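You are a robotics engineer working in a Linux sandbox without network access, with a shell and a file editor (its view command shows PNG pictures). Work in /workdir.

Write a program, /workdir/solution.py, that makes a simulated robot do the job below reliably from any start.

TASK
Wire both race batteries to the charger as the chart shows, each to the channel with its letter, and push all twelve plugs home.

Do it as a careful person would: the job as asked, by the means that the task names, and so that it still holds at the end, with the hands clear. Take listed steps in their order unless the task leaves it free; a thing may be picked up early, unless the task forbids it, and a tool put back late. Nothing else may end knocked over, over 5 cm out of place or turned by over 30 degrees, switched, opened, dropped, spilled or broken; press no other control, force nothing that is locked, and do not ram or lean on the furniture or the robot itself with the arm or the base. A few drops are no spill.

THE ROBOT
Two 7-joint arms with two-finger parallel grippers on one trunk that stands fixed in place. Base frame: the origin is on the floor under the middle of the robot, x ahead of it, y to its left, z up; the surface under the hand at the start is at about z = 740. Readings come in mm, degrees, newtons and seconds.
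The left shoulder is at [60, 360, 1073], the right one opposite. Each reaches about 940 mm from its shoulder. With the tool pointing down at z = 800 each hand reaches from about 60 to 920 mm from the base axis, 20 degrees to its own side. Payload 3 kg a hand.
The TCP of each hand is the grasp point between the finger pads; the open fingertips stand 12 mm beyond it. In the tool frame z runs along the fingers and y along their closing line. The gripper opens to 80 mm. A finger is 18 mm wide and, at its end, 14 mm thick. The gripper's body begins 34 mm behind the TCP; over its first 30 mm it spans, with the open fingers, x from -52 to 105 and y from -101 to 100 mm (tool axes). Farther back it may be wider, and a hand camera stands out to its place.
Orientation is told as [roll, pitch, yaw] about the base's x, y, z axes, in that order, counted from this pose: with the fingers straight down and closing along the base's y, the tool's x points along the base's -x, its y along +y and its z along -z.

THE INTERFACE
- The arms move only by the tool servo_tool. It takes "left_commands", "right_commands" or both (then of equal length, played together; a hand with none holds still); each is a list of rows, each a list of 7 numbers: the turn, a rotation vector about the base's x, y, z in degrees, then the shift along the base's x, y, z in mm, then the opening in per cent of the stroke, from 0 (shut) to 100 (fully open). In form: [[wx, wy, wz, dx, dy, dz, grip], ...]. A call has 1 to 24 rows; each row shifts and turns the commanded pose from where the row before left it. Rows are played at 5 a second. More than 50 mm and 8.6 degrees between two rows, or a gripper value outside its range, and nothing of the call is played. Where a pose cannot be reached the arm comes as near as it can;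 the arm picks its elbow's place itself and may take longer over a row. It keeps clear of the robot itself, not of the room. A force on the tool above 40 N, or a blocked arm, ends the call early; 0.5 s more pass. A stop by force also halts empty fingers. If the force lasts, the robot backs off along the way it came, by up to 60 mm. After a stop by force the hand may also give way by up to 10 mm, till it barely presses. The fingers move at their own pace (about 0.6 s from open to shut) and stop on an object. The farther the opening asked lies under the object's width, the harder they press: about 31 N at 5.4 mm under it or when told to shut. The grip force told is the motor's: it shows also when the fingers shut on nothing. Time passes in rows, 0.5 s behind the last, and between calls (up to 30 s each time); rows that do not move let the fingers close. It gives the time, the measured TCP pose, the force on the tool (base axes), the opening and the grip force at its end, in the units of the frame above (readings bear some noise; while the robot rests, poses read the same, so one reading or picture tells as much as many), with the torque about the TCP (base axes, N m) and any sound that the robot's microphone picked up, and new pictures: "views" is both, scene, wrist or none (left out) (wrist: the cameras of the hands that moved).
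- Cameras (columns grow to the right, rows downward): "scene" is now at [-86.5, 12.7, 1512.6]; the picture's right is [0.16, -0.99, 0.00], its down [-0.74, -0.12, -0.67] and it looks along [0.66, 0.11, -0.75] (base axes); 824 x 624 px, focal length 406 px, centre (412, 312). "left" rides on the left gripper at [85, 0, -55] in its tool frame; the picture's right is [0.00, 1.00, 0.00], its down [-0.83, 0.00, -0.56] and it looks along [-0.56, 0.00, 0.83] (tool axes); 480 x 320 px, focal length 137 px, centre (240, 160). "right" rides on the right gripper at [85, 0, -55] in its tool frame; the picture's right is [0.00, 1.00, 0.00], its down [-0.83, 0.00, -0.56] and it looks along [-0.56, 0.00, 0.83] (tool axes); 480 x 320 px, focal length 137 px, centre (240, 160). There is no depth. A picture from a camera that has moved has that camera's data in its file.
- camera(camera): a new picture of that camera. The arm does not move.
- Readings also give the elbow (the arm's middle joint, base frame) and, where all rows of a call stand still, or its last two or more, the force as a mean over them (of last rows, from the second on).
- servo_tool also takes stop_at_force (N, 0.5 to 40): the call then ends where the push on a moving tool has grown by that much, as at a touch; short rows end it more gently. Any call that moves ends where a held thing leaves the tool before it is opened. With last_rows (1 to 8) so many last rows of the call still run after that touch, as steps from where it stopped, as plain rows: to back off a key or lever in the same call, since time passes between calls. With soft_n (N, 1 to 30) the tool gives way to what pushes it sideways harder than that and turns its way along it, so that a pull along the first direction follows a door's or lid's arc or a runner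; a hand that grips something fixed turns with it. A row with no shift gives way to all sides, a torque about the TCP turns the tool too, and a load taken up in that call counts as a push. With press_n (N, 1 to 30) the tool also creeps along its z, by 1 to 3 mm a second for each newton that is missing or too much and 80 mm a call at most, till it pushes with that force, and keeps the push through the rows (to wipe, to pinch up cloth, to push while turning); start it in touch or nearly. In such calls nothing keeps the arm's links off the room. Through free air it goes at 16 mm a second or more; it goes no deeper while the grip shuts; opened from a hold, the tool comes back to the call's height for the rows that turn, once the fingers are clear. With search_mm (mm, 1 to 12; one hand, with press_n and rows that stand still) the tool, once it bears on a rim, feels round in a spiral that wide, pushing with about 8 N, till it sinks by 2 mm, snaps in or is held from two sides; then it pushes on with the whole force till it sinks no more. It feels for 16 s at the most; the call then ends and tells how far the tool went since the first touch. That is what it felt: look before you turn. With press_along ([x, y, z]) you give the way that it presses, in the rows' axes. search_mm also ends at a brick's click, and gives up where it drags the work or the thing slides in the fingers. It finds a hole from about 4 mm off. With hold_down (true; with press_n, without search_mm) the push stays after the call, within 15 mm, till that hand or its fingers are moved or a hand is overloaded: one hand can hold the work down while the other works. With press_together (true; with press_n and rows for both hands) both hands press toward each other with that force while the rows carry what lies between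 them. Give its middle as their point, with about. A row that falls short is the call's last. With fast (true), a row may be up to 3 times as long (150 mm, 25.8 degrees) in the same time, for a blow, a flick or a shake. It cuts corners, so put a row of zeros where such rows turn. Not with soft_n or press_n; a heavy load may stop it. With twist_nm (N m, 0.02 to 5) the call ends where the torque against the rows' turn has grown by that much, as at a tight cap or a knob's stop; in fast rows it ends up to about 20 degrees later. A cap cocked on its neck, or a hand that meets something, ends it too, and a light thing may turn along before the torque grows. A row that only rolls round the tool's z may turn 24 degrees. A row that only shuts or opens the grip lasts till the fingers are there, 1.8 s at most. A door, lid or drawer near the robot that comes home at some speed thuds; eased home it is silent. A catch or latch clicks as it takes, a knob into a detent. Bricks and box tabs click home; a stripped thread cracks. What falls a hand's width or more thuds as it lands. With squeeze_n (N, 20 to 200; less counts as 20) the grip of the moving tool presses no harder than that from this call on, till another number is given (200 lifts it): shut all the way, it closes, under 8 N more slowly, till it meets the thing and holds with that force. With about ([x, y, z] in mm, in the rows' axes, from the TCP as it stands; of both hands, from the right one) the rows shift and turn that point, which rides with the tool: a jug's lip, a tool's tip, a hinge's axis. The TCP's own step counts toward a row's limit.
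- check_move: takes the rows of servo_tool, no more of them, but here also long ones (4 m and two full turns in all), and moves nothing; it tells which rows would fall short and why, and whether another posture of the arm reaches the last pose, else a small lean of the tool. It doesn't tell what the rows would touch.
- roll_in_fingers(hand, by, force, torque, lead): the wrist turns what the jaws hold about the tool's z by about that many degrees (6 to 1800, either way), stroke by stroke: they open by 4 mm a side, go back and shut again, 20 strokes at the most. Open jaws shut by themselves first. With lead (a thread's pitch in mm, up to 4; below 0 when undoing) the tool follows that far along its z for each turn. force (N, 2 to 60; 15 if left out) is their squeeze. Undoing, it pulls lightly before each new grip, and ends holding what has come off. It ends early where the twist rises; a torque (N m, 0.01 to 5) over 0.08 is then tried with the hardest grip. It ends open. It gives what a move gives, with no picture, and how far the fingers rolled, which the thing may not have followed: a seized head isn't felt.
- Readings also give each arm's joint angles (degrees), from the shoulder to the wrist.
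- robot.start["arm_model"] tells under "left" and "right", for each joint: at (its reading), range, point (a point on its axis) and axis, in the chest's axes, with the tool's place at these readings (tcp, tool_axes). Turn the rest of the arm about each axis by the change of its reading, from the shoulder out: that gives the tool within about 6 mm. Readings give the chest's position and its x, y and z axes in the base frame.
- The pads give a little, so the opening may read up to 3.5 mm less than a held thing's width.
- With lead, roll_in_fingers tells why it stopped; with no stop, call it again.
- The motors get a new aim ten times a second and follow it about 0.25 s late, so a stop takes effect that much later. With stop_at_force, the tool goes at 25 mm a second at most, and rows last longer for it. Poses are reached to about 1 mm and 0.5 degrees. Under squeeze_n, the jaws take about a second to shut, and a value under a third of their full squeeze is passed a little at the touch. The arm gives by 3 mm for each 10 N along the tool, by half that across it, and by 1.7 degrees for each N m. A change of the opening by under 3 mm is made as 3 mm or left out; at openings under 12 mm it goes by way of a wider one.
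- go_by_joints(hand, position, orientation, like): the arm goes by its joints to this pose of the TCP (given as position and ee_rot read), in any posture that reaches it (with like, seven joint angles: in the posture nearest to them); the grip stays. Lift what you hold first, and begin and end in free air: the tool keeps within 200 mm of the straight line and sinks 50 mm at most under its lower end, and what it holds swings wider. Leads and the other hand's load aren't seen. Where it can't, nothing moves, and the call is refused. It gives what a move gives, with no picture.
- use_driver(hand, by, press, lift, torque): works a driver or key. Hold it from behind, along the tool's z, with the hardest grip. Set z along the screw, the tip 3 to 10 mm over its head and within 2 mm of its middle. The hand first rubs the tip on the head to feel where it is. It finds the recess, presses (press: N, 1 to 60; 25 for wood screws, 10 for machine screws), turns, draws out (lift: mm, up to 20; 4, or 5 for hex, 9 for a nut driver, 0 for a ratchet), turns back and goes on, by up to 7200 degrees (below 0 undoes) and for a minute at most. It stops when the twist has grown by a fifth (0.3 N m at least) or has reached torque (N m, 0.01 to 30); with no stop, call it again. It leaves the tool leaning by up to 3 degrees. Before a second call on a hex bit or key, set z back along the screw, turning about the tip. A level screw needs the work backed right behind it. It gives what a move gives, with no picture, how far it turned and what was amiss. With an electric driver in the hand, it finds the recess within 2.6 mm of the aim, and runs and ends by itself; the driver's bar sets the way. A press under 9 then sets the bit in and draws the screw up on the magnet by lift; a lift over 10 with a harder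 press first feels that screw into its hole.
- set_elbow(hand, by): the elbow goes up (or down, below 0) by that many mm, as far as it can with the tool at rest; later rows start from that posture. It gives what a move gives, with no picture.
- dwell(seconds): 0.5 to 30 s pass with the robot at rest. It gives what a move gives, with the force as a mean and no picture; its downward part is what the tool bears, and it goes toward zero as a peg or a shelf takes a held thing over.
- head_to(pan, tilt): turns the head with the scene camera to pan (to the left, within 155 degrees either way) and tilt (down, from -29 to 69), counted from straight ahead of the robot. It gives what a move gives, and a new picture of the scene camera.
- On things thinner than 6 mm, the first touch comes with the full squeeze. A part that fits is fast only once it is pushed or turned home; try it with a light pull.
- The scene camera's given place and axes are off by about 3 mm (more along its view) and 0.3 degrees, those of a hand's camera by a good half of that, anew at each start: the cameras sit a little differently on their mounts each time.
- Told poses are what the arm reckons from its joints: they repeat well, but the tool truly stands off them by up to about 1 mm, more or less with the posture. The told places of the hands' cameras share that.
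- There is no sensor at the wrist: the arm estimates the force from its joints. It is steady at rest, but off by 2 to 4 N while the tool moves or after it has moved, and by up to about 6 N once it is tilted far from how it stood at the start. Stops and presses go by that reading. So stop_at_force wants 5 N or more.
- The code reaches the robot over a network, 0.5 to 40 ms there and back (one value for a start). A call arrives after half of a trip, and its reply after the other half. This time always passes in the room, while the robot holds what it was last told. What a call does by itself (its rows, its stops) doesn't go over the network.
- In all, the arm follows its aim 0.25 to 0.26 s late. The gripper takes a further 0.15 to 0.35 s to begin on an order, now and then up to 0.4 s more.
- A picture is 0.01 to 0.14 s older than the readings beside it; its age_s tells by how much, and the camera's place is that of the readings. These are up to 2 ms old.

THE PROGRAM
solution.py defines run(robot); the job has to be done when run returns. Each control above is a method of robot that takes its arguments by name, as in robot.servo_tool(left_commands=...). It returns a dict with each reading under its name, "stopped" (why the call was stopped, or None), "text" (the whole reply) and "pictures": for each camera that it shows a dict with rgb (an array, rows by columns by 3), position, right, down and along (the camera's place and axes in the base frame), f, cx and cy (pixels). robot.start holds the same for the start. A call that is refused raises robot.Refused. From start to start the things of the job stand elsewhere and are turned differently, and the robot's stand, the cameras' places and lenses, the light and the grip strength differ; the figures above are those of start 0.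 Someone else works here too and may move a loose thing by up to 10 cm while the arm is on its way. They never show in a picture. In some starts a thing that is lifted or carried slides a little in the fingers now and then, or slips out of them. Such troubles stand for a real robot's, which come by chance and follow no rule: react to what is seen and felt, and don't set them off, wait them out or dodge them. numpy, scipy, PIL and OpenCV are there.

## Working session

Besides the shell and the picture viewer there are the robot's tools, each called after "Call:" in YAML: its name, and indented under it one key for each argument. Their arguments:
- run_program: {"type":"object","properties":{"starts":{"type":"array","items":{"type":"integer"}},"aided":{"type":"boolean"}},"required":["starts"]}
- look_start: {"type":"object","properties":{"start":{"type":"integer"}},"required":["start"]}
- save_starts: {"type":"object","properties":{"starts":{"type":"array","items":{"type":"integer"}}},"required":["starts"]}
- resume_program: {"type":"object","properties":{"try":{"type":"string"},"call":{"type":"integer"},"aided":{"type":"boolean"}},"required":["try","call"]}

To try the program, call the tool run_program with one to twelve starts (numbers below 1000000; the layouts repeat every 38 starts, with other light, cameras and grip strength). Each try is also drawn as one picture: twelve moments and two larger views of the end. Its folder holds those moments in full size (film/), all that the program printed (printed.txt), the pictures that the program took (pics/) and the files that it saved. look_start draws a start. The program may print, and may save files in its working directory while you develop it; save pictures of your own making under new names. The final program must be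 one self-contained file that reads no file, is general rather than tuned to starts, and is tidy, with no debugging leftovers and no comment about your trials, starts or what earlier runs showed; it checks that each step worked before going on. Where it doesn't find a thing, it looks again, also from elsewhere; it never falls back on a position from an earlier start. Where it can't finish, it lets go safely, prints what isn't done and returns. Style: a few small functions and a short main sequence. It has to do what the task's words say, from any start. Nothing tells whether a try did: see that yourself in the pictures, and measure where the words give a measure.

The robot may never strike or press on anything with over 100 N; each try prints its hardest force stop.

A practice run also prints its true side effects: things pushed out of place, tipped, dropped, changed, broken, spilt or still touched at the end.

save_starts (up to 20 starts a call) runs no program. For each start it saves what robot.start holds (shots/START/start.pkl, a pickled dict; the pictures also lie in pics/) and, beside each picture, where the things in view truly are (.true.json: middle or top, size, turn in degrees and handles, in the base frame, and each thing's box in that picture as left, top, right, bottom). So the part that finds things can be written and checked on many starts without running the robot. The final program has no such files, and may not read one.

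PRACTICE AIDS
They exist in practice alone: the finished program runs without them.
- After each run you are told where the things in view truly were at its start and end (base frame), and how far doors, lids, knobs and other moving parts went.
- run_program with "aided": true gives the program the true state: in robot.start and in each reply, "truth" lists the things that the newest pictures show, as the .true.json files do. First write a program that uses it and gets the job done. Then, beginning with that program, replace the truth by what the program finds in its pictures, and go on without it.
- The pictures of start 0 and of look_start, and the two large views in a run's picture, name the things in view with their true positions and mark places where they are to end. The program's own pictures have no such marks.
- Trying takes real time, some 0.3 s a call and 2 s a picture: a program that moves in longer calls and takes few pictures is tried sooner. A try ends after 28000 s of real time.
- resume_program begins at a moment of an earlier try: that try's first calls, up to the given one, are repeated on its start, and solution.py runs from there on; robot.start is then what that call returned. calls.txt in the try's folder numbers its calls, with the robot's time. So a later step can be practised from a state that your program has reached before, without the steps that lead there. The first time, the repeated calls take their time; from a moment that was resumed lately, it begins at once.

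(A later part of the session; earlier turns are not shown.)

View /workdir/v/m.png

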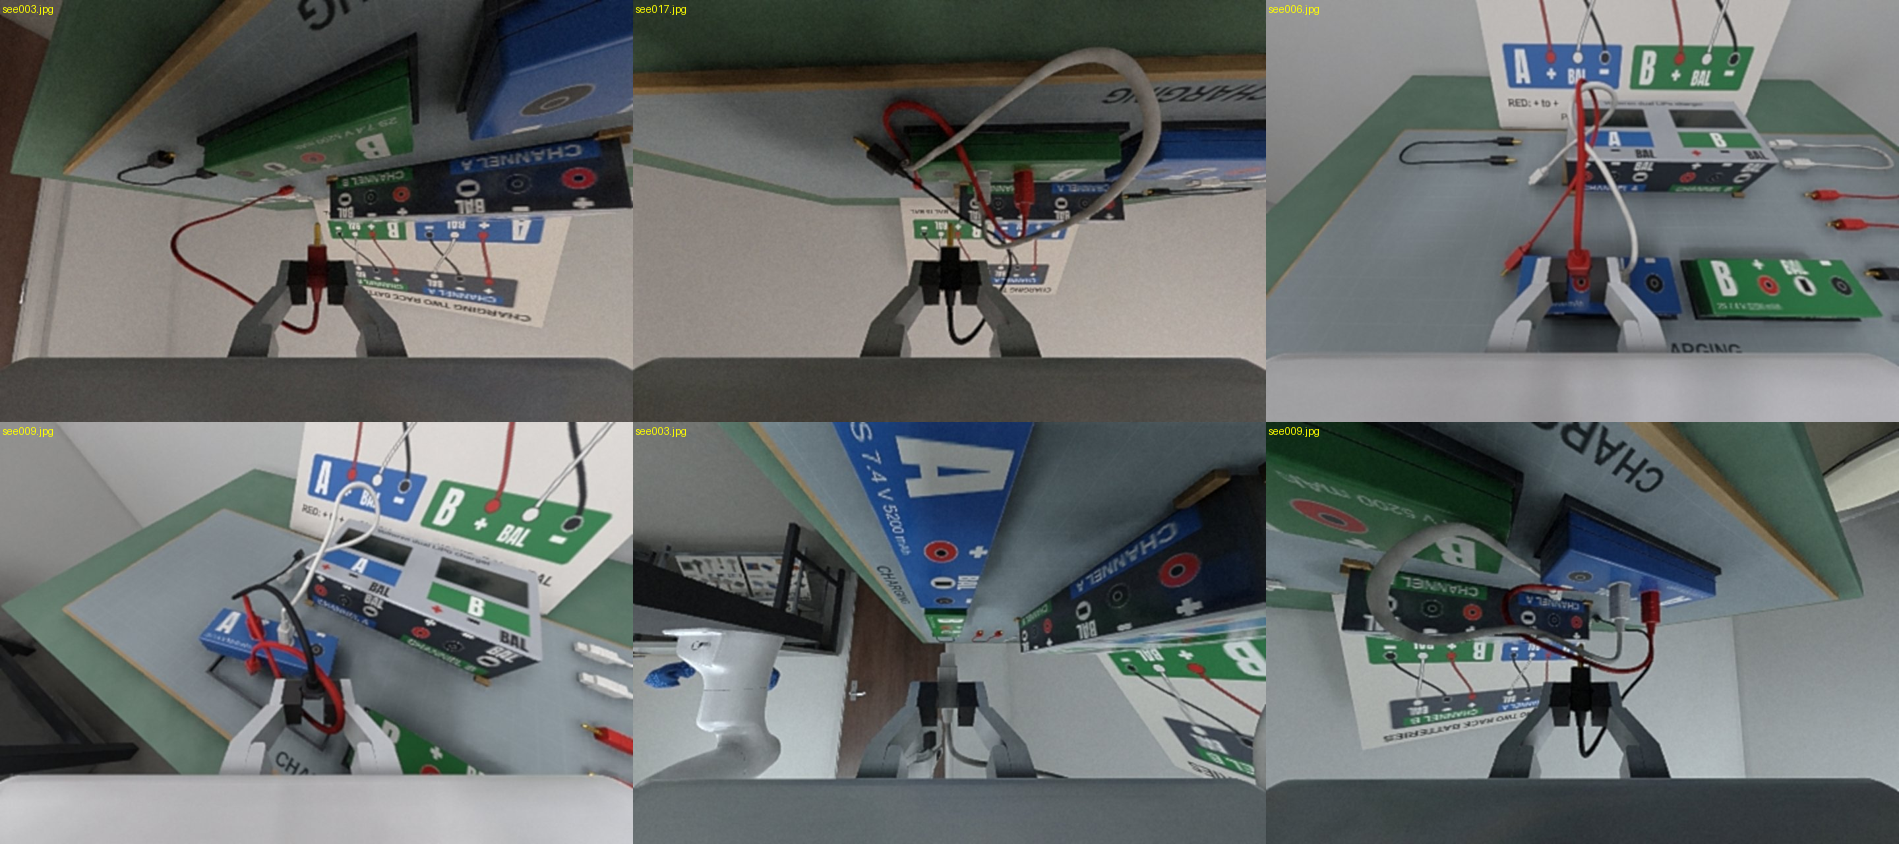

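```bash
cd /workdir; ls; ls dev dev_old1; wc -l dev/p*.py; cat dev/p1_geo.py dev/p2_view.py
```

```text
dev
dev_old1
pics
runs
shots
solution.py
start0
v
dev:
build.py
dbg.py
e1.py
e2.py
e3.py
e4.py
e5.py
e6.py
e7.py
e8.py
geo.py
lib0.py
log.sh
mont.py
off.py
opts.py
p1_geo.py
p2_view.py
p3_plug.py
p4_hand.py
p5_plan.py
p6_task.py
t1.py
t2.py
t3.py
t_coarse.py

dev_old1:
build.py
dbg.py
e1.py
e2.py
e3.py
e4.py
e5.py
e6.py
e7.py
e8.py
geo.py
lib0.py
log.sh
mont.py
off.py
opts.py
p1_geo.py
p2_view.py
p3_plug.py
p4_hand.py
p5_plan.py
p6_task.py
t1.py
t2.py
t3.py
t_coarse.py
  176 dev/p1_geo.py
  174 dev/p2_view.py
  133 dev/p3_plug.py
  108 dev/p4_hand.py
  107 dev/p5_plan.py
  212 dev/p6_task.py
  910 total
"""Wire two race batteries to the duo charger and push all twelve plugs home.

Each hand wires the battery on its own side. The charger ends go in first, while the other
hand holds the charger down; then the loose ends are taken with a leaning hand and stood
upright in the battery. Lengths are in mm, angles in degrees and forces in newtons.
A tool pose is (x, y, z, yaw, pitch): the fingers always close along a level line.
"""
import itertools
from contextlib import contextmanager
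from dataclasses import dataclass, replace

import cv2
import numpy as np
from scipy import ndimage
from scipy.optimize import least_squares, minimize
from scipy.spatial.transform import Rotation

UP = np.array([0.0, 0.0, 1.0])
COLOURS = ("red", "black", "white")

# The things of the job, each in its own frame.
TABLE_HEIGHT, BOARD_THICKNESS = 740.0, 9.0
SOCKET_HEIGHT = {"A": 25.0, "B": 25.0, "charger": 32.0}
BATTERY_SOCKETS = {"red": 32.0, "white": 0.0, "black": -32.0}
CHANNEL_SOCKETS = {"A": {"red": 92.0, "black": 60.0, "white": 28.0},
                   "B": {"red": -28.0, "black": -60.0, "white": -92.0}}
BATTERY_BOX = ((-24, -52, -25), (24, 88, 0))
TRAY_BOX = ((-30, -58, -25), (30, 94, -17))
CHARGER_BOX = ((0, -113, -32), (105, 113, 25))
CHOCK_BOX = ((-8, -124, -32), (112, 124, -22))
PLUG_BODY, PLUG_HALF_HEIGHT, PLUG_TAIL = 24.0, 5.5, 33.0
NOSE = {"red": 14.0, "black": 14.0, "white": 8.0}
CABLE_REACH = 265.0


class Trouble(Exception):
    """A step did not work."""


# ---------------------------------------------------------------- geometry

def turn(yaw, pitch=0.0):
    """Rotation by pitch about y, then by yaw about z."""
    a, b = np.radians(yaw), np.radians(pitch)
    ca, sa, cb, sb = np.cos(a), np.sin(a), np.cos(b), np.sin(b)
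    return np.array([[ca * cb, -sa, ca * sb], [sa * cb, ca, sa * sb], [-sb, 0.0, cb]])


def tool_axes(pose):
    return turn(pose[3], pose[4]) * [-1, 1, -1]


def wrap(angle):
    return (angle + 180.0) % 360.0 - 180.0


def shifted(pose, by):
    return np.r_[pose[:3] + by, pose[3:]]


def corners(low, high):
    return np.array(list(itertools.product(*zip(low, high))), float)


@dataclass
class Frame:
    """A place with a heading and a pitch. A plug's has its origin at the shoulder, x to the tip."""
    at: np.ndarray
    yaw: float = 0.0
    pitch: float = 0.0

    @property
    def axes(self):
        return turn(self.yaw, self.pitch)

    def outward(self, points):
        return self.at + np.asarray(points, float) @ self.axes.T

    def inward(self, points):
        return (np.asarray(points, float) - self.at) @ self.axes


@dataclass
class Box:
    frame: Frame
    low: tuple
    high: tuple

    def distance(self, points):
        local = self.frame.inward(points)
        out = np.maximum(np.subtract(self.low, local), local - self.high)
        return np.linalg.norm(np.maximum(out, 0), axis=-1) + np.minimum(out.max(-1), 0)

    def corners(self):
        return self.frame.outward(corners(self.low, self.high))


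def plug_box(plug, colour):
    return Box(plug, (-PLUG_TAIL, -6, -6), (NOSE[colour], 6, 6))


class Bench:
    """Where the batteries and the charger are, and which plugs are home."""

    def __init__(self, parts):
        self.parts = parts
        self.home = set()

    @property
    def mat(self):
        return self.parts["A"].at[2] - SOCKET_HEIGHT["A"]

    @property
    def safe(self):
        """A height at which a hand clears everything on the board."""
        return self.mat + 105.0

    @property
    def board(self):
        """The middle of the mat, reckoned from the two batteries."""
        a, b = self.parts["A"], self.parts["B"]
        middle = Frame((a.at + b.at) / 2, (a.yaw + b.yaw) / 2)
        return Frame(middle.outward([86, 18, -SOCKET_HEIGHT["A"]]), middle.yaw)

    def socket(self, part, letter, colour):
        """The frame that a plug has when it is home in this socket."""
        frame = self.parts[part]
        if part == "charger":
            return Frame(frame.outward([0, CHANNEL_SOCKETS[letter][colour], 0]), frame.yaw)
        return Frame(frame.outward([0, BATTERY_SOCKETS[colour], 0]), frame.yaw + 90, 90.0)

    def sockets(self, part):
        return [(part, letter, colour) for letter in "AB" for colour in COLOURS if part in (letter, "charger")]

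    def bodies(self):
        charger = self.parts["charger"]
        return ([Box(self.parts[letter], *box) for letter in "AB" for box in (BATTERY_BOX, TRAY_BOX)]
                + [Box(charger, *CHARGER_BOX), Box(charger, *CHOCK_BOX)])

    def seated(self):
        return [Box(self.socket(*key), (-PLUG_TAIL, -6, -6), (0, 6, 6)) for key in self.home]

    def chart(self):
        return Box(Frame(self.board.outward([178, 0, -BOARD_THICKNESS]), self.board.yaw, 22.0), (0, -280, 0), (150, 280, 330))

    def obstacles(self):
        table = Box(self.board, (-300, -600, -100), (400, 600, -BOARD_THICKNESS))
        board = Box(self.board, (-156, -400, -100), (156, 400, 0))
        return [table, board, self.chart()] + self.bodies() + self.seated()


def surface(low, high, step=8.0):
    """Points on the faces of a box."""
    lines = [np.linspace(a, b, int(np.ceil((b - a) / step)) + 1) for a, b in zip(low, high)]
    grid = np.stack(np.meshgrid(*lines, indexing="ij"), -1).reshape(-1, 3)
    return grid[np.any((grid == low) | (grid == high), axis=1)]


HAND_BODY = np.vstack([
    surface((-22, -102, -70), (22, 102, -35), 11), surface((-32, -102, -102), (32, 102, -70), 16),
    surface((-52, -35, -102), (-22, 35, -44), 12), surface((-50, -50, -210), (50, 50, -102), 25),
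    Frame(np.array([84.5, 0, -55]), 0, -34).outward(surface((-13, -22, -22), (13, 22, 0))),
    surface((40, -8, -105), (90, 8, -85), 16)])
FINGER = np.vstack([surface((-9, 0, -6), (9, 14, 12), 5), surface((-10, 2, -20), (10, 21, -10)),
                    surface((-10, 4, -35), (10, 27, -24))])


def finger_points(gap):
    finger = FINGER + [0, gap / 2, 0]
    return np.vstack([finger, finger * [1, -1, 1]])


def clearance(points, poses, boxes):
    """The least distance between tool points, carried through these poses, and the boxes."""
    world = np.vstack([pose[:3] + points @ tool_axes(pose).T for pose in poses])
    return min(box.distance(world).min() for box in boxes)


# ---------------------------------------------------------------- pictures

class View:
    """A picture and its camera. A hand's picture also knows the tool's pose and the finger gap."""

    def __init__(self, picture, hand=None):
        self.rgb = np.asarray(picture["rgb"], np.float32)
        self.f, self.centre = picture["f"], np.array([picture["cx"], picture["cy"]]) - 0.5
        self.told = (np.array(picture["position"], float),
                     np.stack([picture["right"], picture["down"], picture["along"]], 1))
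        self.at, self.axes = self.told
        self.signs = None
        if hand is not None:
            self.tcp, self.tool, self.gap = hand.at, hand.axes, hand.gap
            self.correct(hand.mount)

    def correct(self, mount):
        """Allow for the camera's shift and turn on its mount, both in the camera's own axes."""
        at, axes = self.told
        self.at = at + axes @ mount[:3]
        self.axes = axes @ Rotation.from_rotvec(mount[3:], degrees=True).as_matrix()

    def pixel(self, points):
        local = (points - self.at) @ self.axes
        return self.centre + self.f * local[..., :2] / np.maximum(local[..., 2:], 5.0)

    def sample(self, image, points):
        """The image's values where a grid of points appears; zero outside the picture."""
        pixel = np.clip(self.pixel(points), -9, 9999).astype(np.float32)
        return cv2.remap(image, pixel[..., 0], pixel[..., 1], cv2.INTER_LINEAR)

    def cover(self, *shapes):
        """The pixels that these convex shapes hide."""
        mask = np.zeros(self.rgb.shape[:2], np.uint8)
        for points in shapes:
            cv2.fillConvexPoly(mask, cv2.convexHull(np.rint(self.pixel(points)).astype(np.int32)), 1)
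        return mask > 0

    def own_hand(self, margin=2.0):
        side = self.gap / 2
        finger = np.vstack([corners((-9 - margin, side - 1, -8), (9 + margin, side + 14 + margin, 12 + margin)),
                            corners((-11, side + 3, -36), (11, side + 28, -30))])
        shapes = (finger, finger * [1, -1, 1], corners((-25, -104, -50), (23, 104, -34)))
        return self.cover(*[self.tcp + shape @ self.tool.T for shape in shapes])


def plane(frame, xs, ys):
    """A grid of points in a frame's x-y plane; rows run along x."""
    x, y = np.meshgrid(xs, ys, indexing="ij")
    return frame.outward(np.stack([x, y, 0 * x], -1))


def spot_batteries(view, mat):
    """Rough frames of both batteries from a wide view: the nearest blue and green bars."""
    grid = plane(Frame(UP * (mat + SOCKET_HEIGHT["A"])), np.arange(300, 1000, 3), np.arange(-700, 700, 3))
    r, g, b = np.moveaxis(np.log(view.sample(view.rgb, grid) + 8), -1, 0)
    found = {}
    for letter, mask in (("A", (b - r > 0.55) & (b - g > 0.2)), ("B", (g - r > 0.5) & (g - b > 0.3))):
        labels, count = ndimage.label(ndimage.binary_closing(mask, iterations=2))
        blobs = [grid[labels == k] for k in range(1, count + 1)]
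        bars = [blob.mean(0) for blob in blobs if 250 < len(blob) < 1400 and np.ptp(blob[:, 1]) > 100]
        if not bars:
            return None
        found[letter] = min(bars, key=lambda point: point[0])
    across = found["A"] - found["B"]
    if not 130 < np.linalg.norm(across) < 260:
        return None
    yaw = (np.degrees(np.arctan2(across[1], across[0])) % 180.0) - 90.0
    return {letter: Frame(Frame(point, yaw).outward([10, -16, 0]), yaw) for letter, point in found.items()}


PAINT = {"red": (160, 35, 30), "black": (20, 20, 22), "white": (178, 180, 177),
         "A": (33, 80, 142), "B": (32, 110, 52), "charger": (36, 41, 48)}


def socket_pattern(part, colour, step):
    """How a socket looks from straight in front; columns run along the slot."""
    line = (np.arange(4 * int(19 / step)) + 0.5) * step / 4
    along, across = np.meshgrid(line - line.mean(), line - line.mean())
    radius = np.hypot(along, across)
    image = np.full(radius.shape + (3,), PAINT[part], np.float32)
    image[radius < 8.0] = PAINT["white"]
    if colour == "white":
        image[(abs(along) < 5.2) & (abs(across) < 3.0)] = PAINT["black"]
    else:
        image[(radius < 7.6) & (radius > 3.1)] = PAINT[colour]
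        image[radius < 2.5] = PAINT["black"]
    return cv2.GaussianBlur(cv2.resize(image, None, fx=0.25, fy=0.25, interpolation=cv2.INTER_AREA), (0, 0), 0.6 / step)


def socket_match(view, socket, part, colour, reach, step=0.5):
    """How well a socket's pattern fits at each point of its face within reach, and those points."""
    pattern = socket_pattern(part, colour, step)
    line = np.arange(len(pattern) + 2 * int(reach / step)) * step
    along, across = np.meshgrid(line - line.mean(), line - line.mean())
    grid = socket.outward(np.stack([0 * along, along, across], -1))
    match = cv2.matchTemplate(view.sample(view.rgb, grid), pattern, cv2.TM_CCOEFF_NORMED)
    return match, ndimage.uniform_filter(grid, (2, 2, 1))[len(pattern) // 2:, len(pattern) // 2:]


def sight_socket(view, socket, part, colour, reach):
    """The pixel of a socket's middle, or None where it is not plainly seen."""
    sight = socket.at - view.at
    if sight @ socket.axes[:, 0] < 0.33 * np.linalg.norm(sight) or np.linalg.norm(sight) > 270:
        return None
    match, grid = socket_match(view, socket, part, colour, reach)
    row, column = np.unravel_index(match.argmax(), match.shape)
    if match.max() < 0.72 or min(row, column) == 0 or max(row, column) == len(match) - 1:
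        return None
    point = grid[row, column].copy()
    for (before, best, after), way in ((match[row - 1:row + 2, column], grid[1, 0] - grid[0, 0]),
                                       (match[row, column - 1:column + 2], grid[0, 1] - grid[0, 0])):
        point += way * 0.5 * (before - after) / min(before - 2 * best + after, -1e-6)
    return view.pixel(point)


def marks(bench, part):
    """The empty sockets of a part that stand out from their ground."""
    return [key for key in bench.sockets(part) if key not in bench.home and (part, key[2]) != ("charger", "black")]


def search_part(bench, part, view, reach):
    """Move a part's frame to where its red and white sockets fit best, within reach of where it was."""
    start = bench.parts[part]
    redness = np.log(view.rgb[..., 0] + 8) - np.log(view.rgb[..., 1] + 8)
    maps = {"red": np.clip(redness / 0.6, 0, 1), "black": np.clip(1 - view.rgb.max(-1) / 80, 0, 1),
            "white": np.clip(view.rgb.min(-1) / 110, 0, 1)}
    ring = [(np.cos(a), np.sin(a)) for a in np.arange(8) * np.pi / 4]
    line = np.arange(-reach, reach + 1, 1.5)
    shifts = plane(Frame(np.zeros(3)), line, line)
    best = (-np.inf, start)
    for yaw in start.yaw + np.arange(-6, 7, 2.0):
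        bench.parts[part] = Frame(start.at, yaw)
        score = 0
        for key in marks(bench, part):
            socket = bench.socket(*key)
            for (radius, weight), (c, s) in itertools.product(((6.0, 1.0), (10.5, -1.0)), ring):
                score = score + weight * view.sample(maps[key[2]], socket.outward([0, radius * c, radius * s]) + shifts)
        if np.max(score) > best[0]:
            best = (np.max(score), Frame(start.at + shifts.reshape(-1, 3)[np.argmax(score)], yaw))
    bench.parts[part] = best[1]


def fit_parts(bench, parts, views, mount=None, reach=6.0):
    """Fit the parts' frames to the sockets in these views; given a mount, fit it and the mat's height too.

    Returns how many sightings of each part agree with the fit.
    """
    sightings = [(view, key, sight_socket(view, bench.socket(*key), part, key[2], reach))
                 for view in views for part in parts for key in marks(bench, part)]
    sightings = [sighting for sighting in sightings if sighting[2] is not None]
    before = dict(bench.parts)
    spread = np.array([8.0, 8.0, 1.5] * len(parts) + ([] if mount is None else [2, 2, 2.5, 0.25, 0.25, 0.25, 4]))
    start = np.zeros(len(spread))
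    if mount is not None:
        start[-7:-1] = mount

    def misfit(values):
        rise = 0.0 if mount is None else values[-1]
        for part, (x, y, yaw) in zip(parts, values[:3 * len(parts)].reshape(-1, 3)):
            bench.parts[part] = Frame(before[part].at + [x, y, rise], before[part].yaw + yaw)
        if mount is not None:
            mount[:] = values[-7:-1]
            for view in views:
                view.correct(mount)
        errors = [(view.pixel(bench.socket(*key).at) - pixel) / 0.4 for view, key, pixel in sightings]
        return np.concatenate(errors + [values / spread])

    errors = misfit(least_squares(misfit, start, loss="soft_l1").x)[:2 * len(sightings)].reshape(-1, 2)
    agree = [key[0] for (_, key, _), error in zip(sightings, errors) if np.linalg.norm(error) < 4]
    DEBUG.append(("fit", [(key[0][0] + key[1] + key[2][0], (0.4 * error).round(1).tolist()) for (_, key, _), error in zip(sightings, errors)]))  #dbg
    return {part: agree.count(part) for part in parts}
```

```bash
cd /workdir; cat dev/p3_plug.py dev/p4_hand.py
```

```text
# ---------------------------------------------------------------- finding plugs

def on_board(view, bench, low, high):
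    """The pixels whose rays meet the mat's plane between these bounds."""
    rows, columns = np.indices(view.rgb.shape[:2])
    rays = np.dstack([columns - view.centre[0], rows - view.centre[1], np.full(rows.shape, view.f)]) @ view.axes.T
    points = bench.board.inward(view.at + rays * (view.at[2] - bench.mat) / np.maximum(-rays[..., 2:], 1e-3))
    return np.all((points[..., :2] > low) & (points[..., :2] < high), axis=-1)


def colour_signs(view, bench):
    """For each plug colour and for gold, an image from -1 (not that colour) to 1; 0 where it can't be told."""
    if view.signs is None:
        log = np.log(view.rgb + 6)
        hand = view.own_hand()
        bodies = view.cover(*[box.corners() for box in bench.bodies() + bench.seated()])
        mat = on_board(view, bench, (-140, -380), (140, 380)) & ~(hand | bodies)
        log -= np.median(log[mat if mat.sum() > 500 else ~hand], axis=0)
        soft = cv2.GaussianBlur(log, (0, 0), 1.0)
        plain = ((np.ptp(soft, axis=-1) < 0.09) & (abs(soft.mean(-1)) < 0.5) & ~(hand | bodies)).astype(np.float32)
        light = cv2.GaussianBlur(plain * log.mean(-1), (0, 0), 12) / (cv2.GaussianBlur(plain, (0, 0), 12) + 0.01)
        r, g, b = np.moveaxis(log, -1, 0) - light
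        tint = soft[..., 0] - soft[..., 1]
        signs = {"red": (r - g - 0.5) / 0.3,
                 "black": np.min([(9 * np.clip(tint, -0.025, 0.08) - g - 0.58) / 0.25, (-0.1 - g) / 0.12, (0.35 - r + g) / 0.1], 0),
                 "white": np.minimum((r - 0.6 * b - 0.09) / 0.09, (0.42 - np.maximum(r - b, r - g)) / 0.1),
                 "gold": np.minimum(r - b - 0.28, g - b - 0.17) / 0.15}
        view.signs = {name: np.where(hand | bodies, 0, np.clip(sign, -1, 1)).astype(np.float32)
                      for name, sign in signs.items()}
    return view.signs


def plug_shapes(colour):
    """The convex pieces of a plug: body, tail, a stub of cable and nose."""
    ring = np.array([(0, np.cos(a), np.sin(a)) for a in np.arange(6) * np.pi / 3])
    body = corners((-PLUG_BODY, -6, -PLUG_HALF_HEIGHT), (0, 6, PLUG_HALF_HEIGHT))
    tail = np.vstack([3.8 * ring - [PLUG_BODY, 0, 0], 2.4 * ring - [PLUG_TAIL, 0, 0]])
    cable = np.vstack([1.6 * ring - [PLUG_TAIL, 0, 0], 1.6 * ring - [PLUG_TAIL + 15, 0, 0]])
    if colour == "white":
        return body, tail, cable, corners((0, -4.6, -2.7), (NOSE[colour], 4.6, 2.7))
    return body, tail, cable, np.vstack([2 * ring, 2 * ring + [NOSE[colour] - 0.5, 0, 0]])


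def coverage(outline, pixels):
    """How much of each pixel lies inside the convex hull of some image points."""
    hull = cv2.convexHull(outline.astype(np.float32))[:, 0].astype(float)
    edges = np.roll(hull, -1, 0) - hull
    normals = edges[:, ::-1] * [-1, 1] / (np.linalg.norm(edges, axis=1, keepdims=True) + 1e-9)
    depth = (pixels @ normals.T - (hull * normals).sum(1)).min(1)
    return np.clip(0.5 + depth / 1.5, 0, 1)


def plug_scorer(view, bench, colour, near):
    """A function that tells which share of a plug's outline in this view is filled with the right colours.

    A patch of the colour that is much wider than a plug scores less.
    """
    signs, shapes = colour_signs(view, bench), plug_shapes(colour)
    region = view.cover(near.outward(corners((-56, -17, -9), (24, 17, 15))))
    pixels = np.argwhere(region)[:, ::-1].astype(float)
    own, gold = signs[colour][region], signs["gold"][region]
    full = cv2.contourArea(cv2.convexHull(view.pixel(near.outward(shapes[0])).astype(np.float32))) * 1.25 + 1
    beside = near.outward(np.linspace([(-24, y, 0) for y in (-36, -14, 14, 36)], [(0, y, 0) for y in (-36, -14, 14, 36)], 12))
    spill = np.maximum(view.sample(signs[colour], beside), 0).mean(0).reshape(2, 2).min(1).max()

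    def score(plug):
        body, tail, cable, nose = (coverage(view.pixel(plug.outward(points)), pixels) for points in shapes)
        rest = np.maximum(np.maximum(body, tail), 0.7 * cable)
        if colour == "white":
            return np.maximum(rest, nose) @ own / full - spill
        return (rest @ own + 2.5 * np.maximum(nose - rest, 0) @ gold) / full - spill
    return score


def fit_plug(views, bench, colour, guess):
    """The frame near a guess in which a plug fits these views best, and its score in each of them."""
    scorers = [plug_scorer(view, bench, colour, guess) for view in views]
    middle = guess.outward([-PLUG_BODY / 2, 0, 0])
    stiff = 0.002 if len(views) > 1 else 0.05

    def plug_at(v):
        centre = Frame(middle + v[:3], guess.yaw + 3 * v[3], guess.pitch + 3 * v[4])
        return replace(centre, at=centre.outward([PLUG_BODY / 2, 0, 0]))

    def cost(v):
        return stiff * (np.hypot(v[2], 0.5) + np.hypot(v[4], 0.5)) - np.mean([score(plug_at(v)) for score in scorers])

    simplex = np.vstack([np.zeros(5), 2.0 * np.eye(5)])
    best = minimize(cost, np.zeros(5), method="Nelder-Mead",
                    options={"initial_simplex": simplex, "xatol": 0.1, "fatol": 1e-3, "maxfev": 300})
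    plug = plug_at(best.x)
    return plug, [score(plug) for score in scorers]


def plug_guesses(view, bench, colour, centre, reach, height):
    """Frames where a plug of this colour may lie, the likeliest first."""
    line = np.arange(-reach, reach + 1, 1.5)
    grid = plane(Frame(np.r_[centre[:2], height]), line, line)
    signs = colour_signs(view, bench)
    own, gold = ((view.sample(signs[name], grid) + 1) * (view.sample(abs(signs[name]) + 1, grid) > 1) / 2
                 for name in (colour, "gold"))
    offsets = plane(Frame(np.zeros(3)), *[np.arange(-33, 34, 1.5)] * 2)
    yaws, scores = np.arange(0, 360, 10.0), []
    for yaw in yaws:
        x, y, _ = np.moveaxis(offsets @ turn(yaw), -1, 0)
        zones = ((abs(x) < 11) & (abs(y) < 5.5), (abs(x) < 12) & (abs(abs(y) - 13) < 2.5), (abs(x + 21) < 8) & (abs(y) < 2),
                 (abs(x + 25) < 5) & (abs(abs(y) - 6.5) < 1.5), (abs(x - 27) < 4) & (abs(y) < 4), (abs(x - 19) < 6) & (abs(y) < 2))
        body, flanks, tail, neck, ahead, pin = (zone.astype(np.float32) / zone.sum() for zone in zones)
        score = cv2.filter2D(own, -1, body - 0.5 * flanks + 0.15 * (tail - neck - ahead))
        scores.append(score if colour == "white" else score + cv2.filter2D(gold, -1, 0.25 * pin))
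    best, which = np.max(scores, 0), np.argmax(scores, 0)
    x, y, _ = np.moveaxis(bench.board.inward(grid), -1, 0)
    peaks = np.argwhere((best == ndimage.maximum_filter(best, 11)) & (best > 0.5) & (x > -165) & (x < 148) & (abs(y) < 430))
    peaks = sorted(map(tuple, peaks), key=lambda peak: -best[peak])[:6]
    return [Frame(grid[peak], yaws[which[peak]]) for peak in peaks]


def find_plugs(view, bench, colour, centre, reach):
    """The loose plugs of one colour that a view shows within reach of a point, each with its score."""
    found = []
    for middle in plug_guesses(view, bench, colour, centre, reach, bench.mat + PLUG_HALF_HEIGHT):
        shoulder = PLUG_BODY / 2 - (NOSE[colour] / 3 if colour == "white" else 0)
        guesses = [Frame(Frame(middle.at, yaw).outward([shoulder, 0, 0]), yaw) for yaw in (middle.yaw, middle.yaw + 180)]
        fits = [fit_plug([view], bench, colour, guess) for guess in guesses
                if plug_scorer(view, bench, colour, guess)(guess) > -0.1]
        if fits:
            plug, (score,) = max(fits, key=lambda fit: fit[1])
            DEBUG.append(("plug", colour, plug.outward([-9.5 if colour != "white" else -12.5, 0, 0]).round(1), round(wrap(plug.yaw)), np.round([f[1][0] for f in fits], 2).tolist()))  #dbg
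            if score > 0.42 and abs(bench.board.inward(plug.at)[0]) < 162 and all(np.linalg.norm(plug.at - other.at) > 9 for _, other in found):
                found.append((score, plug))
    return found


# ---------------------------------------------------------------- moving a hand

class Hand:
    """One arm: its last readings, the pose that it was last told, and its moves."""

    def __init__(self, robot, side):
        self.robot, self.side = robot, side
        self.sign = 1 if side == "left" else -1
        self.mount = np.zeros(6)
        self.clicked = False
        self.read(robot.start)
        self.grip = 100.0
        self.aim = np.r_[self.at, -60.0 * self.sign, 0]
        self.resync()

    def read(self, reply):
        self.at = np.array(reply[f"{self.side}_position"], float)
        self.axes = Rotation.from_euler("xyz", reply[f"{self.side}_ee_rot"], degrees=True).as_matrix() * [-1, 1, -1]
        self.gap = reply[f"{self.side}_finger_gap"]
        self.force = np.array(reply[f"{self.side}_wrist_force"], float)
        self.clicked |= "snap" in str(reply.get("heard"))
        self.clock = reply["clock"]  #dbg
        if reply.get("heard") not in (None, "snap") or (reply.get("stopped") and "as much as was asked" not in reply["stopped"]): note("  !", self.side, reply["clock"], "heard", reply.get("heard"), "stopped", str(reply.get("stopped"))[:110], self.at, self.force)  #dbg

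    def resync(self):
        """Take the measured pose as the one that the next rows start from."""
        yaw = self.aim[3] + wrap(np.degrees(np.arctan2(-self.axes[0, 1], self.axes[1, 1])) - self.aim[3])
        ahead, _, up = self.axes[:, 2] @ turn(yaw)
        self.aim, self.aim_axes = np.r_[self.at, yaw, np.degrees(np.arctan2(-ahead, -up))], self.axes

    def wound(self, pose):
        """The same pose, with its yaw counted within the wrist's range."""
        middle = -60.0 * self.sign
        return np.r_[pose[:3], middle + wrap(pose[3] - middle), pose[4]]

    def steps(self, path, pace, swing=7.0):
        poses = []
        for start, end in zip([self.aim, *path], path):
            change = end - start
            count = int(np.ceil(max(np.linalg.norm(change[:3]) / pace, np.linalg.norm(change[3:]) / swing, 0.1)))
            poses += [start + change * k / count for k in range(1, count + 1)]
        return poses

    def commands(self, poses):
        rows, at, axes = [], self.aim[:3], self.aim_axes
        for pose in poses:
            turned = Rotation.from_matrix(tool_axes(pose) @ axes.T).as_rotvec(degrees=True)
            rows.append(np.r_[turned, pose[:3] - at, self.grip].tolist())
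            at, axes = pose[:3], tool_axes(pose)
        return {f"{self.side}_commands": rows}

    def reaches(self, *path):
        poses = self.steps(path, 400.0, 70.0)
        reply = self.robot.check_move(**self.commands(poses[:24]))
        if "every row is in reach" not in reply["text"]: note("   unreachable", reply["text"][:150])  #dbg
        return "every row is in reach" in reply["text"]

    def play(self, poses, **options):
        """Go through these poses, one to a row. Returns whether nothing stopped the hand."""
        for first in range(0, len(poses), 24):
            part = poses[first:first + 24]
            reply = self.robot.servo_tool(**self.commands(part), **options)
            self.read(reply)
            self.aim, self.aim_axes = part[-1], tool_axes(part[-1])
            off = np.degrees(Rotation.from_matrix(self.axes @ self.aim_axes.T).magnitude())
            if reply["stopped"] or "press_n" in options or np.linalg.norm(self.at - self.aim[:3]) > 10 or off > 4:
                if not reply["stopped"]: note("   short", self.aim, self.at, round(off, 1), reply["text"][:60].replace("\n", " | "))  #dbg
                self.resync()
                return False
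        return True

    def move(self, *path, pace=40.0, **options):
        if not self.play(self.steps(path, pace), **options):
            raise Trouble(f"the {self.side} hand was stopped on its way")

    def settle(self, pose):
        """Go to a pose and take out what the arm misses it by."""
        self.move(pose, pace=20.0)
        if np.linalg.norm(pose[:3] - self.at) > 0.4:
            self.move(shifted(self.aim, pose[:3] - self.at))

    def feel(self, shift, force, pace=3.0):
        """Shift the tool slowly till it meets this force. Returns whether it went the whole way."""
        return self.play(self.steps([shifted(self.aim, shift)], pace), stop_at_force=force)

    def press(self, direction, force, **options):
        self.play([self.aim] * 3, press_n=force, press_along=[float(part) for part in direction], **options)

    def jaws(self, gap):
        self.grip = gap / 0.8
        self.play([self.aim])

    def look(self):
        self.play([self.aim])
        return View(self.robot.camera(camera=self.side)["pictures"][self.side], self)

    def rise(self, height):
        self.move(shifted(self.aim, UP * max(height - self.aim[2], 0)))

    def travel(self, pose, height, pace=40.0):
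        """Go to a pose by way of a safe height."""
        self.move(*self.route(self.aim, pose, height), pace=pace)

    @staticmethod
    def route(start, end, height):
        return [shifted(pose, UP * max(height - pose[2], 0)) for pose in (start, end)] + [end]
```

```bash
cd /workdir; cat dev/p5_plan.py dev/p6_task.py
```

```text
# ---------------------------------------------------------------- choosing grasps

PICK_GAP, RELEASE_GAP = 26.0, 19.0


@dataclass(frozen=True)
class Grasp:
    """How the fingers sit on a plug: their lean toward its tip, and whether the camera is at the tip's end."""
    lean: float
    flip: bool

    def pose(self, plug):
        sin, cos = np.sin(np.radians(self.lean)), np.cos(np.radians(self.lean))
        at = plug.outward([-4.5 - 12 * max(sin, 0) - 9 * cos, 0, 12 * cos + 9 * abs(sin) - PLUG_HALF_HEIGHT + 1.2])
        if self.flip:
            return np.r_[at, plug.yaw + 180, self.lean - plug.pitch]
        return np.r_[at, plug.yaw, plug.pitch - self.lean]


UPRIGHT_GRASPS = [Grasp(lean, flip) for lean in (0, 10, 20, 30) for flip in (False, True)]
LEANING_GRASPS = [Grasp(lean, flip) for lean in range(20, 51, 5) for flip in (False, True)]


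def backed(pose, by):
    """A pose drawn back along the fingers."""
    return shifted(pose, -by * tool_axes(pose)[:, 2])


def room(poses, gap, obstacles):
    """How much room the hand has to spare in these poses; below zero it is too tight."""
    fingers = clearance(finger_points(gap), poses, obstacles)
    return min(clearance(HAND_BODY, poses, obstacles) - 3.0, 12.0) if fingers > 0.3 else -1.0


def pick_pose(hand, bench, grasp, plug):
    """The grasp's pose on a lying plug, with the fingertips kept off the mat."""
    pose = hand.wound(grasp.pose(plug))
    lowest = (finger_points(0) @ tool_axes(pose).T + pose[:3])[:, 2].min()
    return shifted(pose, UP * max(bench.mat + 1.0 - lowest, 0))


def seat_poses(hand, bench, key, grasp, rolled=False):
    """The poses in which this grasp has a plug home in a socket, each with its spare room."""
    socket, obstacles = bench.socket(*key), bench.obstacles()
    if key[0] == "charger":
        spins = [0]
    elif key[2] == "white":
        spins = [90, 270] if rolled else [0, 180]
    else:
        spins = range(0, 360, 30)
    poses = [hand.wound(grasp.pose(replace(socket, yaw=socket.yaw + spin))) for spin in spins]
    seats = [(room([pose, backed(pose, 12)], RELEASE_GAP, obstacles), pose) for pose in poses]
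    return [(spare, pose) for spare, pose in seats if spare >= 0]


def hover_pose(bench, key, seat):
    """Where the hand holds a plug above and before its socket."""
    if key[0] == "charger":
        return shifted(seat, UP * 45 - (NOSE[key[2]] + 12) * bench.socket(*key).axes[:, 0])
    return shifted(seat, UP * 55)


def ways(hand, bench, key, plug, clutter):
    """The grasps that take a plug from where it lies into a socket, as (cost, grasp, pick, seat), best first."""
    obstacles, found = bench.obstacles() + clutter, []
    for grasp in UPRIGHT_GRASPS if key[0] == "charger" else LEANING_GRASPS:
        pick = pick_pose(hand, bench, grasp, plug)
        spare = room([pick], PICK_GAP, obstacles)
        if spare >= 0:
            liking = grasp.lean / 2 + 4 * grasp.flip if key[0] == "charger" else abs(grasp.lean - 35) / 8 + 20 * (grasp.flip != OPT.get("flip", grasp.flip))
            found += [(liking + abs(seat[3] - pick[3]) / 30 - min(spare, seat_spare), grasp, pick, seat)
                      for seat_spare, seat in seat_poses(hand, bench, key, grasp)]
    return sorted(found, key=lambda way: way[0])


def choose_way(hand, bench, key, plug, clutter):
    """The best grasp and seat pose that the arm can reach, or None."""
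    for _, grasp, pick, seat in ways(hand, bench, key, plug, clutter)[:14]:
        if hand.reaches(*hand.route(hand.aim, pick, bench.safe), *hand.route(pick, seat, bench.safe)):
            return grasp, seat
    return None


def choose_move(hand, bench, key, plug, clutter):
    """A grasp and a free place to which it can shift a plug so that the plug can be taken well from there."""
    obstacles, board = bench.obstacles() + clutter, bench.board
    first = bench.socket(key[1], *key[1:])
    places = [Frame(board.outward([x, hand.sign * y, PLUG_HALF_HEIGHT]), board.yaw + hand.sign * yaw)
              for x in range(-100, 81, 20) for y in range(180, 321, 20) for yaw in range(-120, 180, 20)]
    if key[0] == "charger":
        places = [place for place in places
                  if np.linalg.norm(place.outward([-80, 0, 0]) - first.at) < 150]
    places.sort(key=lambda place: np.linalg.norm(place.outward([-50, 0, 0]) - plug.outward([-50, 0, 0]))
                + np.linalg.norm(place.at - plug.at))
    line = np.linspace([-70, 0, 0], [25, 0, 0], 10)
    free = (place for place in places if np.linalg.norm(place.at - plug.at) + abs(wrap(place.yaw - plug.yaw)) > 25
            and min(box.distance(place.outward(line)).min() for box in bench.bodies() + clutter) > 22)
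    good = (place for place in free if any(cost < -1 for cost, *_ in ways(hand, bench, key, place, clutter)))
    for place in itertools.islice(good, 6):
        for grasp in UPRIGHT_GRASPS + [Grasp(-15, False), Grasp(-15, True)]:
            pick, drop = (pick_pose(hand, bench, grasp, frame) for frame in (plug, place))
            if (room([pick, drop], PICK_GAP, obstacles) >= 0 and abs(pick[3] - drop[3]) <= 180
                    and hand.reaches(*hand.route(hand.aim, pick, bench.safe), *hand.route(pick, drop, bench.safe))):
                return grasp, drop
    return None


# ---------------------------------------------------------------- looking

SURVEY = [(-60, 10, 95, 0, 0), (-50, 40, 75, 60, 0), (-40, 55, 65, 0, -20), (-25, 75, 60, 0, 0), (-50, 95, 75, -70, 0)]
OUTLOOKS = [(0, 170, 105, -90, 20), (-50, 130, 105, 0, 20), (10, 270, 105, -90, 20), (40, 200, 105, 0, 10),
            (-20, 60, 105, -90, 25), (-130, 150, 105, -60, 25)]


def board_pose(hand, bench, x, y, z, yaw, pitch):
    """A pose given for the left hand in the board's frame, mirrored for the right."""
    return np.r_[bench.board.outward([x, hand.sign * y, z]), bench.board.yaw + hand.sign * yaw, pitch]


def park(hand):
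    hand.travel(np.array([520.0, 430.0 * hand.sign, TABLE_HEIGHT + 220, -30.0 * hand.sign, 0]), TABLE_HEIGHT + 160)


def find_bench(robot):
    for pan, tilt in ((0, 45), (20, 45), (-20, 45), (0, 35), (0, 58)):
        view = View(robot.head_to(pan=pan, tilt=tilt)["pictures"]["scene"])
        batteries = spot_batteries(view, TABLE_HEIGHT + BOARD_THICKNESS)
        if batteries:
            bench = Bench(batteries)
            bench.parts["charger"] = Frame(bench.board.outward([33, 0, SOCKET_HEIGHT["charger"]]), bench.board.yaw)
            return bench
    raise Trouble("the batteries are not to be seen")


def survey(hand, bench):
    """Measure the batteries and the charger with this hand's camera, and the camera's place on the hand."""
    hand.grip, views = 100.0, []
    parts = [part for part in bench.parts if marks(bench, part)]
    for pose in SURVEY:
        pose = board_pose(hand, bench, *pose)
        hand.travel(pose, bench.safe if bench.home or not views else 0)
        views.append(hand.look())
        if len(views) == 1 and not bench.home:
            for part in parts:
                search_part(bench, part, views[0], 32 if part == "charger" else 20)
    fit_parts(bench, parts, views, hand.mount, reach=8.0)
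    seen = fit_parts(bench, parts, views, hand.mount, reach=4.0)
    note("survey", hand.clock, seen, hand.mount.round(2), {k: (v.at.round(1).tolist(), round(v.yaw, 1)) for k, v in bench.parts.items()})  #dbg
    if min(seen.values()) < 2:
        raise Trouble("the sockets are not plainly seen")


def check_part(hand, bench, key):
    """Measure a socket's part again, as pushes may have shifted the board."""
    hand.grip = 100.0
    y = hand.sign * bench.board.inward(bench.socket(*key).at)[1]
    hand.travel(board_pose(hand, bench, -30, y, 105, 0, 0), bench.safe)
    view = hand.look()
    before = bench.parts[key[0]]  #dbg
    seen = fit_parts(bench, [key[0]], [view], reach=8.0)
    note("check", hand.clock, seen, (bench.parts[key[0]].at - before.at).round(1), round(bench.parts[key[0]].yaw - before.yaw, 1))  #dbg
    show(view, {}, hand)  #dbg


def locate(hand, bench, key):
    """The loose plugs of this socket's colour, the view that shows them, and boxes round all loose plugs."""
    colour = key[2]
    hand.grip = 100.0
    for outlook in OUTLOOKS:
        hand.travel(board_pose(hand, bench, *outlook), bench.safe)
        view = hand.look()
        centre = bench.board.outward([-20, hand.sign * 160, 0])
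        loose = {name: find_plugs(view, bench, name, centre, 240) for name in COLOURS}
        show(view, loose, hand)  #dbg
        count = sum((part, *key[1:]) not in bench.home for part in (key[1], "charger"))
        plugs = [plug for _, plug in sorted(loose[colour], key=lambda found: -found[0])][:count]
        plugs.sort(key=lambda plug: plug.at[0])
        if plugs:
            return plugs[0], view, [plug_box(plug, name) for name in COLOURS for _, plug in loose[name] if plug is not plugs[0]]
    raise Trouble(f"no loose {colour} plug is to be seen")


# ---------------------------------------------------------------- handling plugs

def holding(hand):
    return hand.grip == 0 and 8.5 < hand.gap < 12.8


def check_held(hand):
    if not holding(hand):
        raise Trouble(f"the fingers hold no plug (gap {hand.gap} mm)")


def take(hand, bench, colour, plug, view, grasp):
    """Look at a plug again from close by, grip it and lift it. Returns the pose in which it was gripped."""
    hand.grip = 55.0
    hand.travel(shifted(pick_pose(hand, bench, grasp, plug), 50 * UP), bench.safe)
    close = hand.look()
    plug, scores = fit_plug([view, close], bench, colour, plug)
    note("take", hand.clock, grasp, plug.outward([-9.5 if colour != "white" else -12.5, 0, 0]).round(1), round(wrap(plug.yaw)), round(plug.pitch), np.round(scores, 2))  #dbg
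    show(close, {colour: [(scores[1], plug)]}, hand)  #dbg
    if scores[1] < 0.4:
        raise Trouble("the plug is not where it was seen")
    pick = pick_pose(hand, bench, grasp, plug)
    hand.grip = PICK_GAP / 0.8
    hand.settle(shifted(pick, 14 * UP))
    hand.feel(-14 * UP, 8.0, pace=5.0)
    hand.jaws(0)
    note("   gripped", hand.clock, hand.gap, (hand.at - pick[:3]).round(1))  #dbg
    check_held(hand)
    hand.move(shifted(hand.aim, 30 * UP), pace=15.0)
    check_held(hand)
    return pick


def lay_down(hand, bench, pose):
    hand.travel(shifted(pose, 12 * UP), bench.mat + 80, pace=25.0)
    hand.feel(-12 * UP, 6.0, pace=5.0)
    hand.jaws(PICK_GAP)
    hand.rise(bench.safe)


def push_home(hand, axis, nose, seat):
    """Push the held plug along the axis till it clicks. If it does not, draw it out again."""
    def depth():
        return (hand.at - seat[:3]) @ axis + nose

    hand.clicked, rest = False, hand.force
    for _ in range(2):
        if not hand.clicked and depth() < 2.8:
            hand.feel((nose + 1 - depth()) * axis, 11.0)
            note("   entered", hand.clock, "depth", round(depth(), 1), (hand.at - seat[:3]).round(1), (hand.force - rest).round(1))  #dbg
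    if not hand.clicked and depth() < 2.8:
        hand.press(axis, 9.0, search_mm=5.0)
        note("   searched", hand.clock, "depth", round(depth(), 1), (hand.at - seat[:3]).round(1), (hand.force - rest).round(1))  #dbg
    for stroke in (8.0, 10.0, 11.0):
        if hand.clicked or depth() < 2.8:
            break
        hand.resync()
        hand.play([shifted(hand.aim, stroke * axis)])
        note("   pushed", hand.clock, hand.clicked, (hand.at - seat[:3]).round(1), (hand.force - rest).round(1), hand.gap)  #dbg
        hand.resync()
        hand.play([hand.aim])
    if not hand.clicked:
        hand.move(shifted(hand.aim, -(nose + 8) * axis), pace=5.0)
    return hand.clicked


def insert(hand, bench, key, grasp, seat):
    """Carry the held plug to its socket, push it home and let go."""
    seats = [seat]
    if key[0] != "charger" and key[2] == "white":
        across = [pose for _, pose in sorted(seat_poses(hand, bench, key, grasp, rolled=True), key=lambda seat: -seat[0])]
        seats = across[:1] + seats if hand.gap < 10.5 else seats + across[:1]
    for seat in seats:
        hover = hover_pose(bench, key, seat)
        hand.move(shifted(hand.aim, UP * max(bench.mat + 85 - hand.aim[2], 0)), hover, pace=25.0)
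        check_held(hand)
        show(hand.look(), {}, hand)  #dbg
        if key[0] == "charger":
            hand.move(shifted(hover, -45 * UP), pace=20.0)
        axis, nose = bench.socket(*key).axes[:, 0], NOSE[key[2]]
        hand.settle(shifted(seat, -(nose + 3) * axis))
        check_held(hand)
        if push_home(hand, axis, nose, seat):
            bench.home.add(key)
            hand.jaws(RELEASE_GAP)
            away = backed(hand.aim, 30)
            hand.move(away, shifted(away, UP * max(bench.safe - away[2], 0)), pace=20.0)
            return
    raise Trouble("the plug did not click home")


def try_plug(hand, bench, key):
    """Put a plug home; or, where it lies too awkwardly for that, shift it to a better place."""
    if any(home[0] == "charger" for home in bench.home):
        check_part(hand, bench, key)
    plug, view, clutter = locate(hand, bench, key)
    way = choose_way(hand, bench, key, plug, clutter)
    move = None if way else choose_move(hand, bench, key, plug, clutter)
    note("plan", key, way, move)  #dbg
    if not (way or move):
        return True
    grasp, goal = way or move
    pick = take(hand, bench, key[2], plug, view, grasp)
    try:
        insert(hand, bench, key, grasp, goal) if way else lay_down(hand, bench, goal)
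    except Trouble:
        if holding(hand):
            lay_down(hand, bench, pick)
        raise


def connect(hand, bench, key):
    for _ in range(2):
        try:
            if try_plug(hand, bench, key): return
        except Trouble as trouble:
            print(f"{key[2]} plug of {key[1]}: {trouble}")
            hand.jaws(PICK_GAP)
        if key in bench.home:
            return


def run(robot):
    left, right = Hand(robot, "left"), Hand(robot, "right")
    park(left)
    park(right)
    bench = find_bench(robot)
    for letter, hand in (("A", left), ("B", right)):
        if letter not in OPT: continue  #dbg
        survey(hand, bench)
        for word in OPT[letter].split():
            connect(hand, bench, ("charger" if word[0] == "c" else letter, letter, {"r": "red", "b": "black", "w": "white"}[word[1]]))
        park(hand)
    robot.camera(camera="scene")  #dbg
    print("home:", len(bench.home), sorted(bench.home))
```

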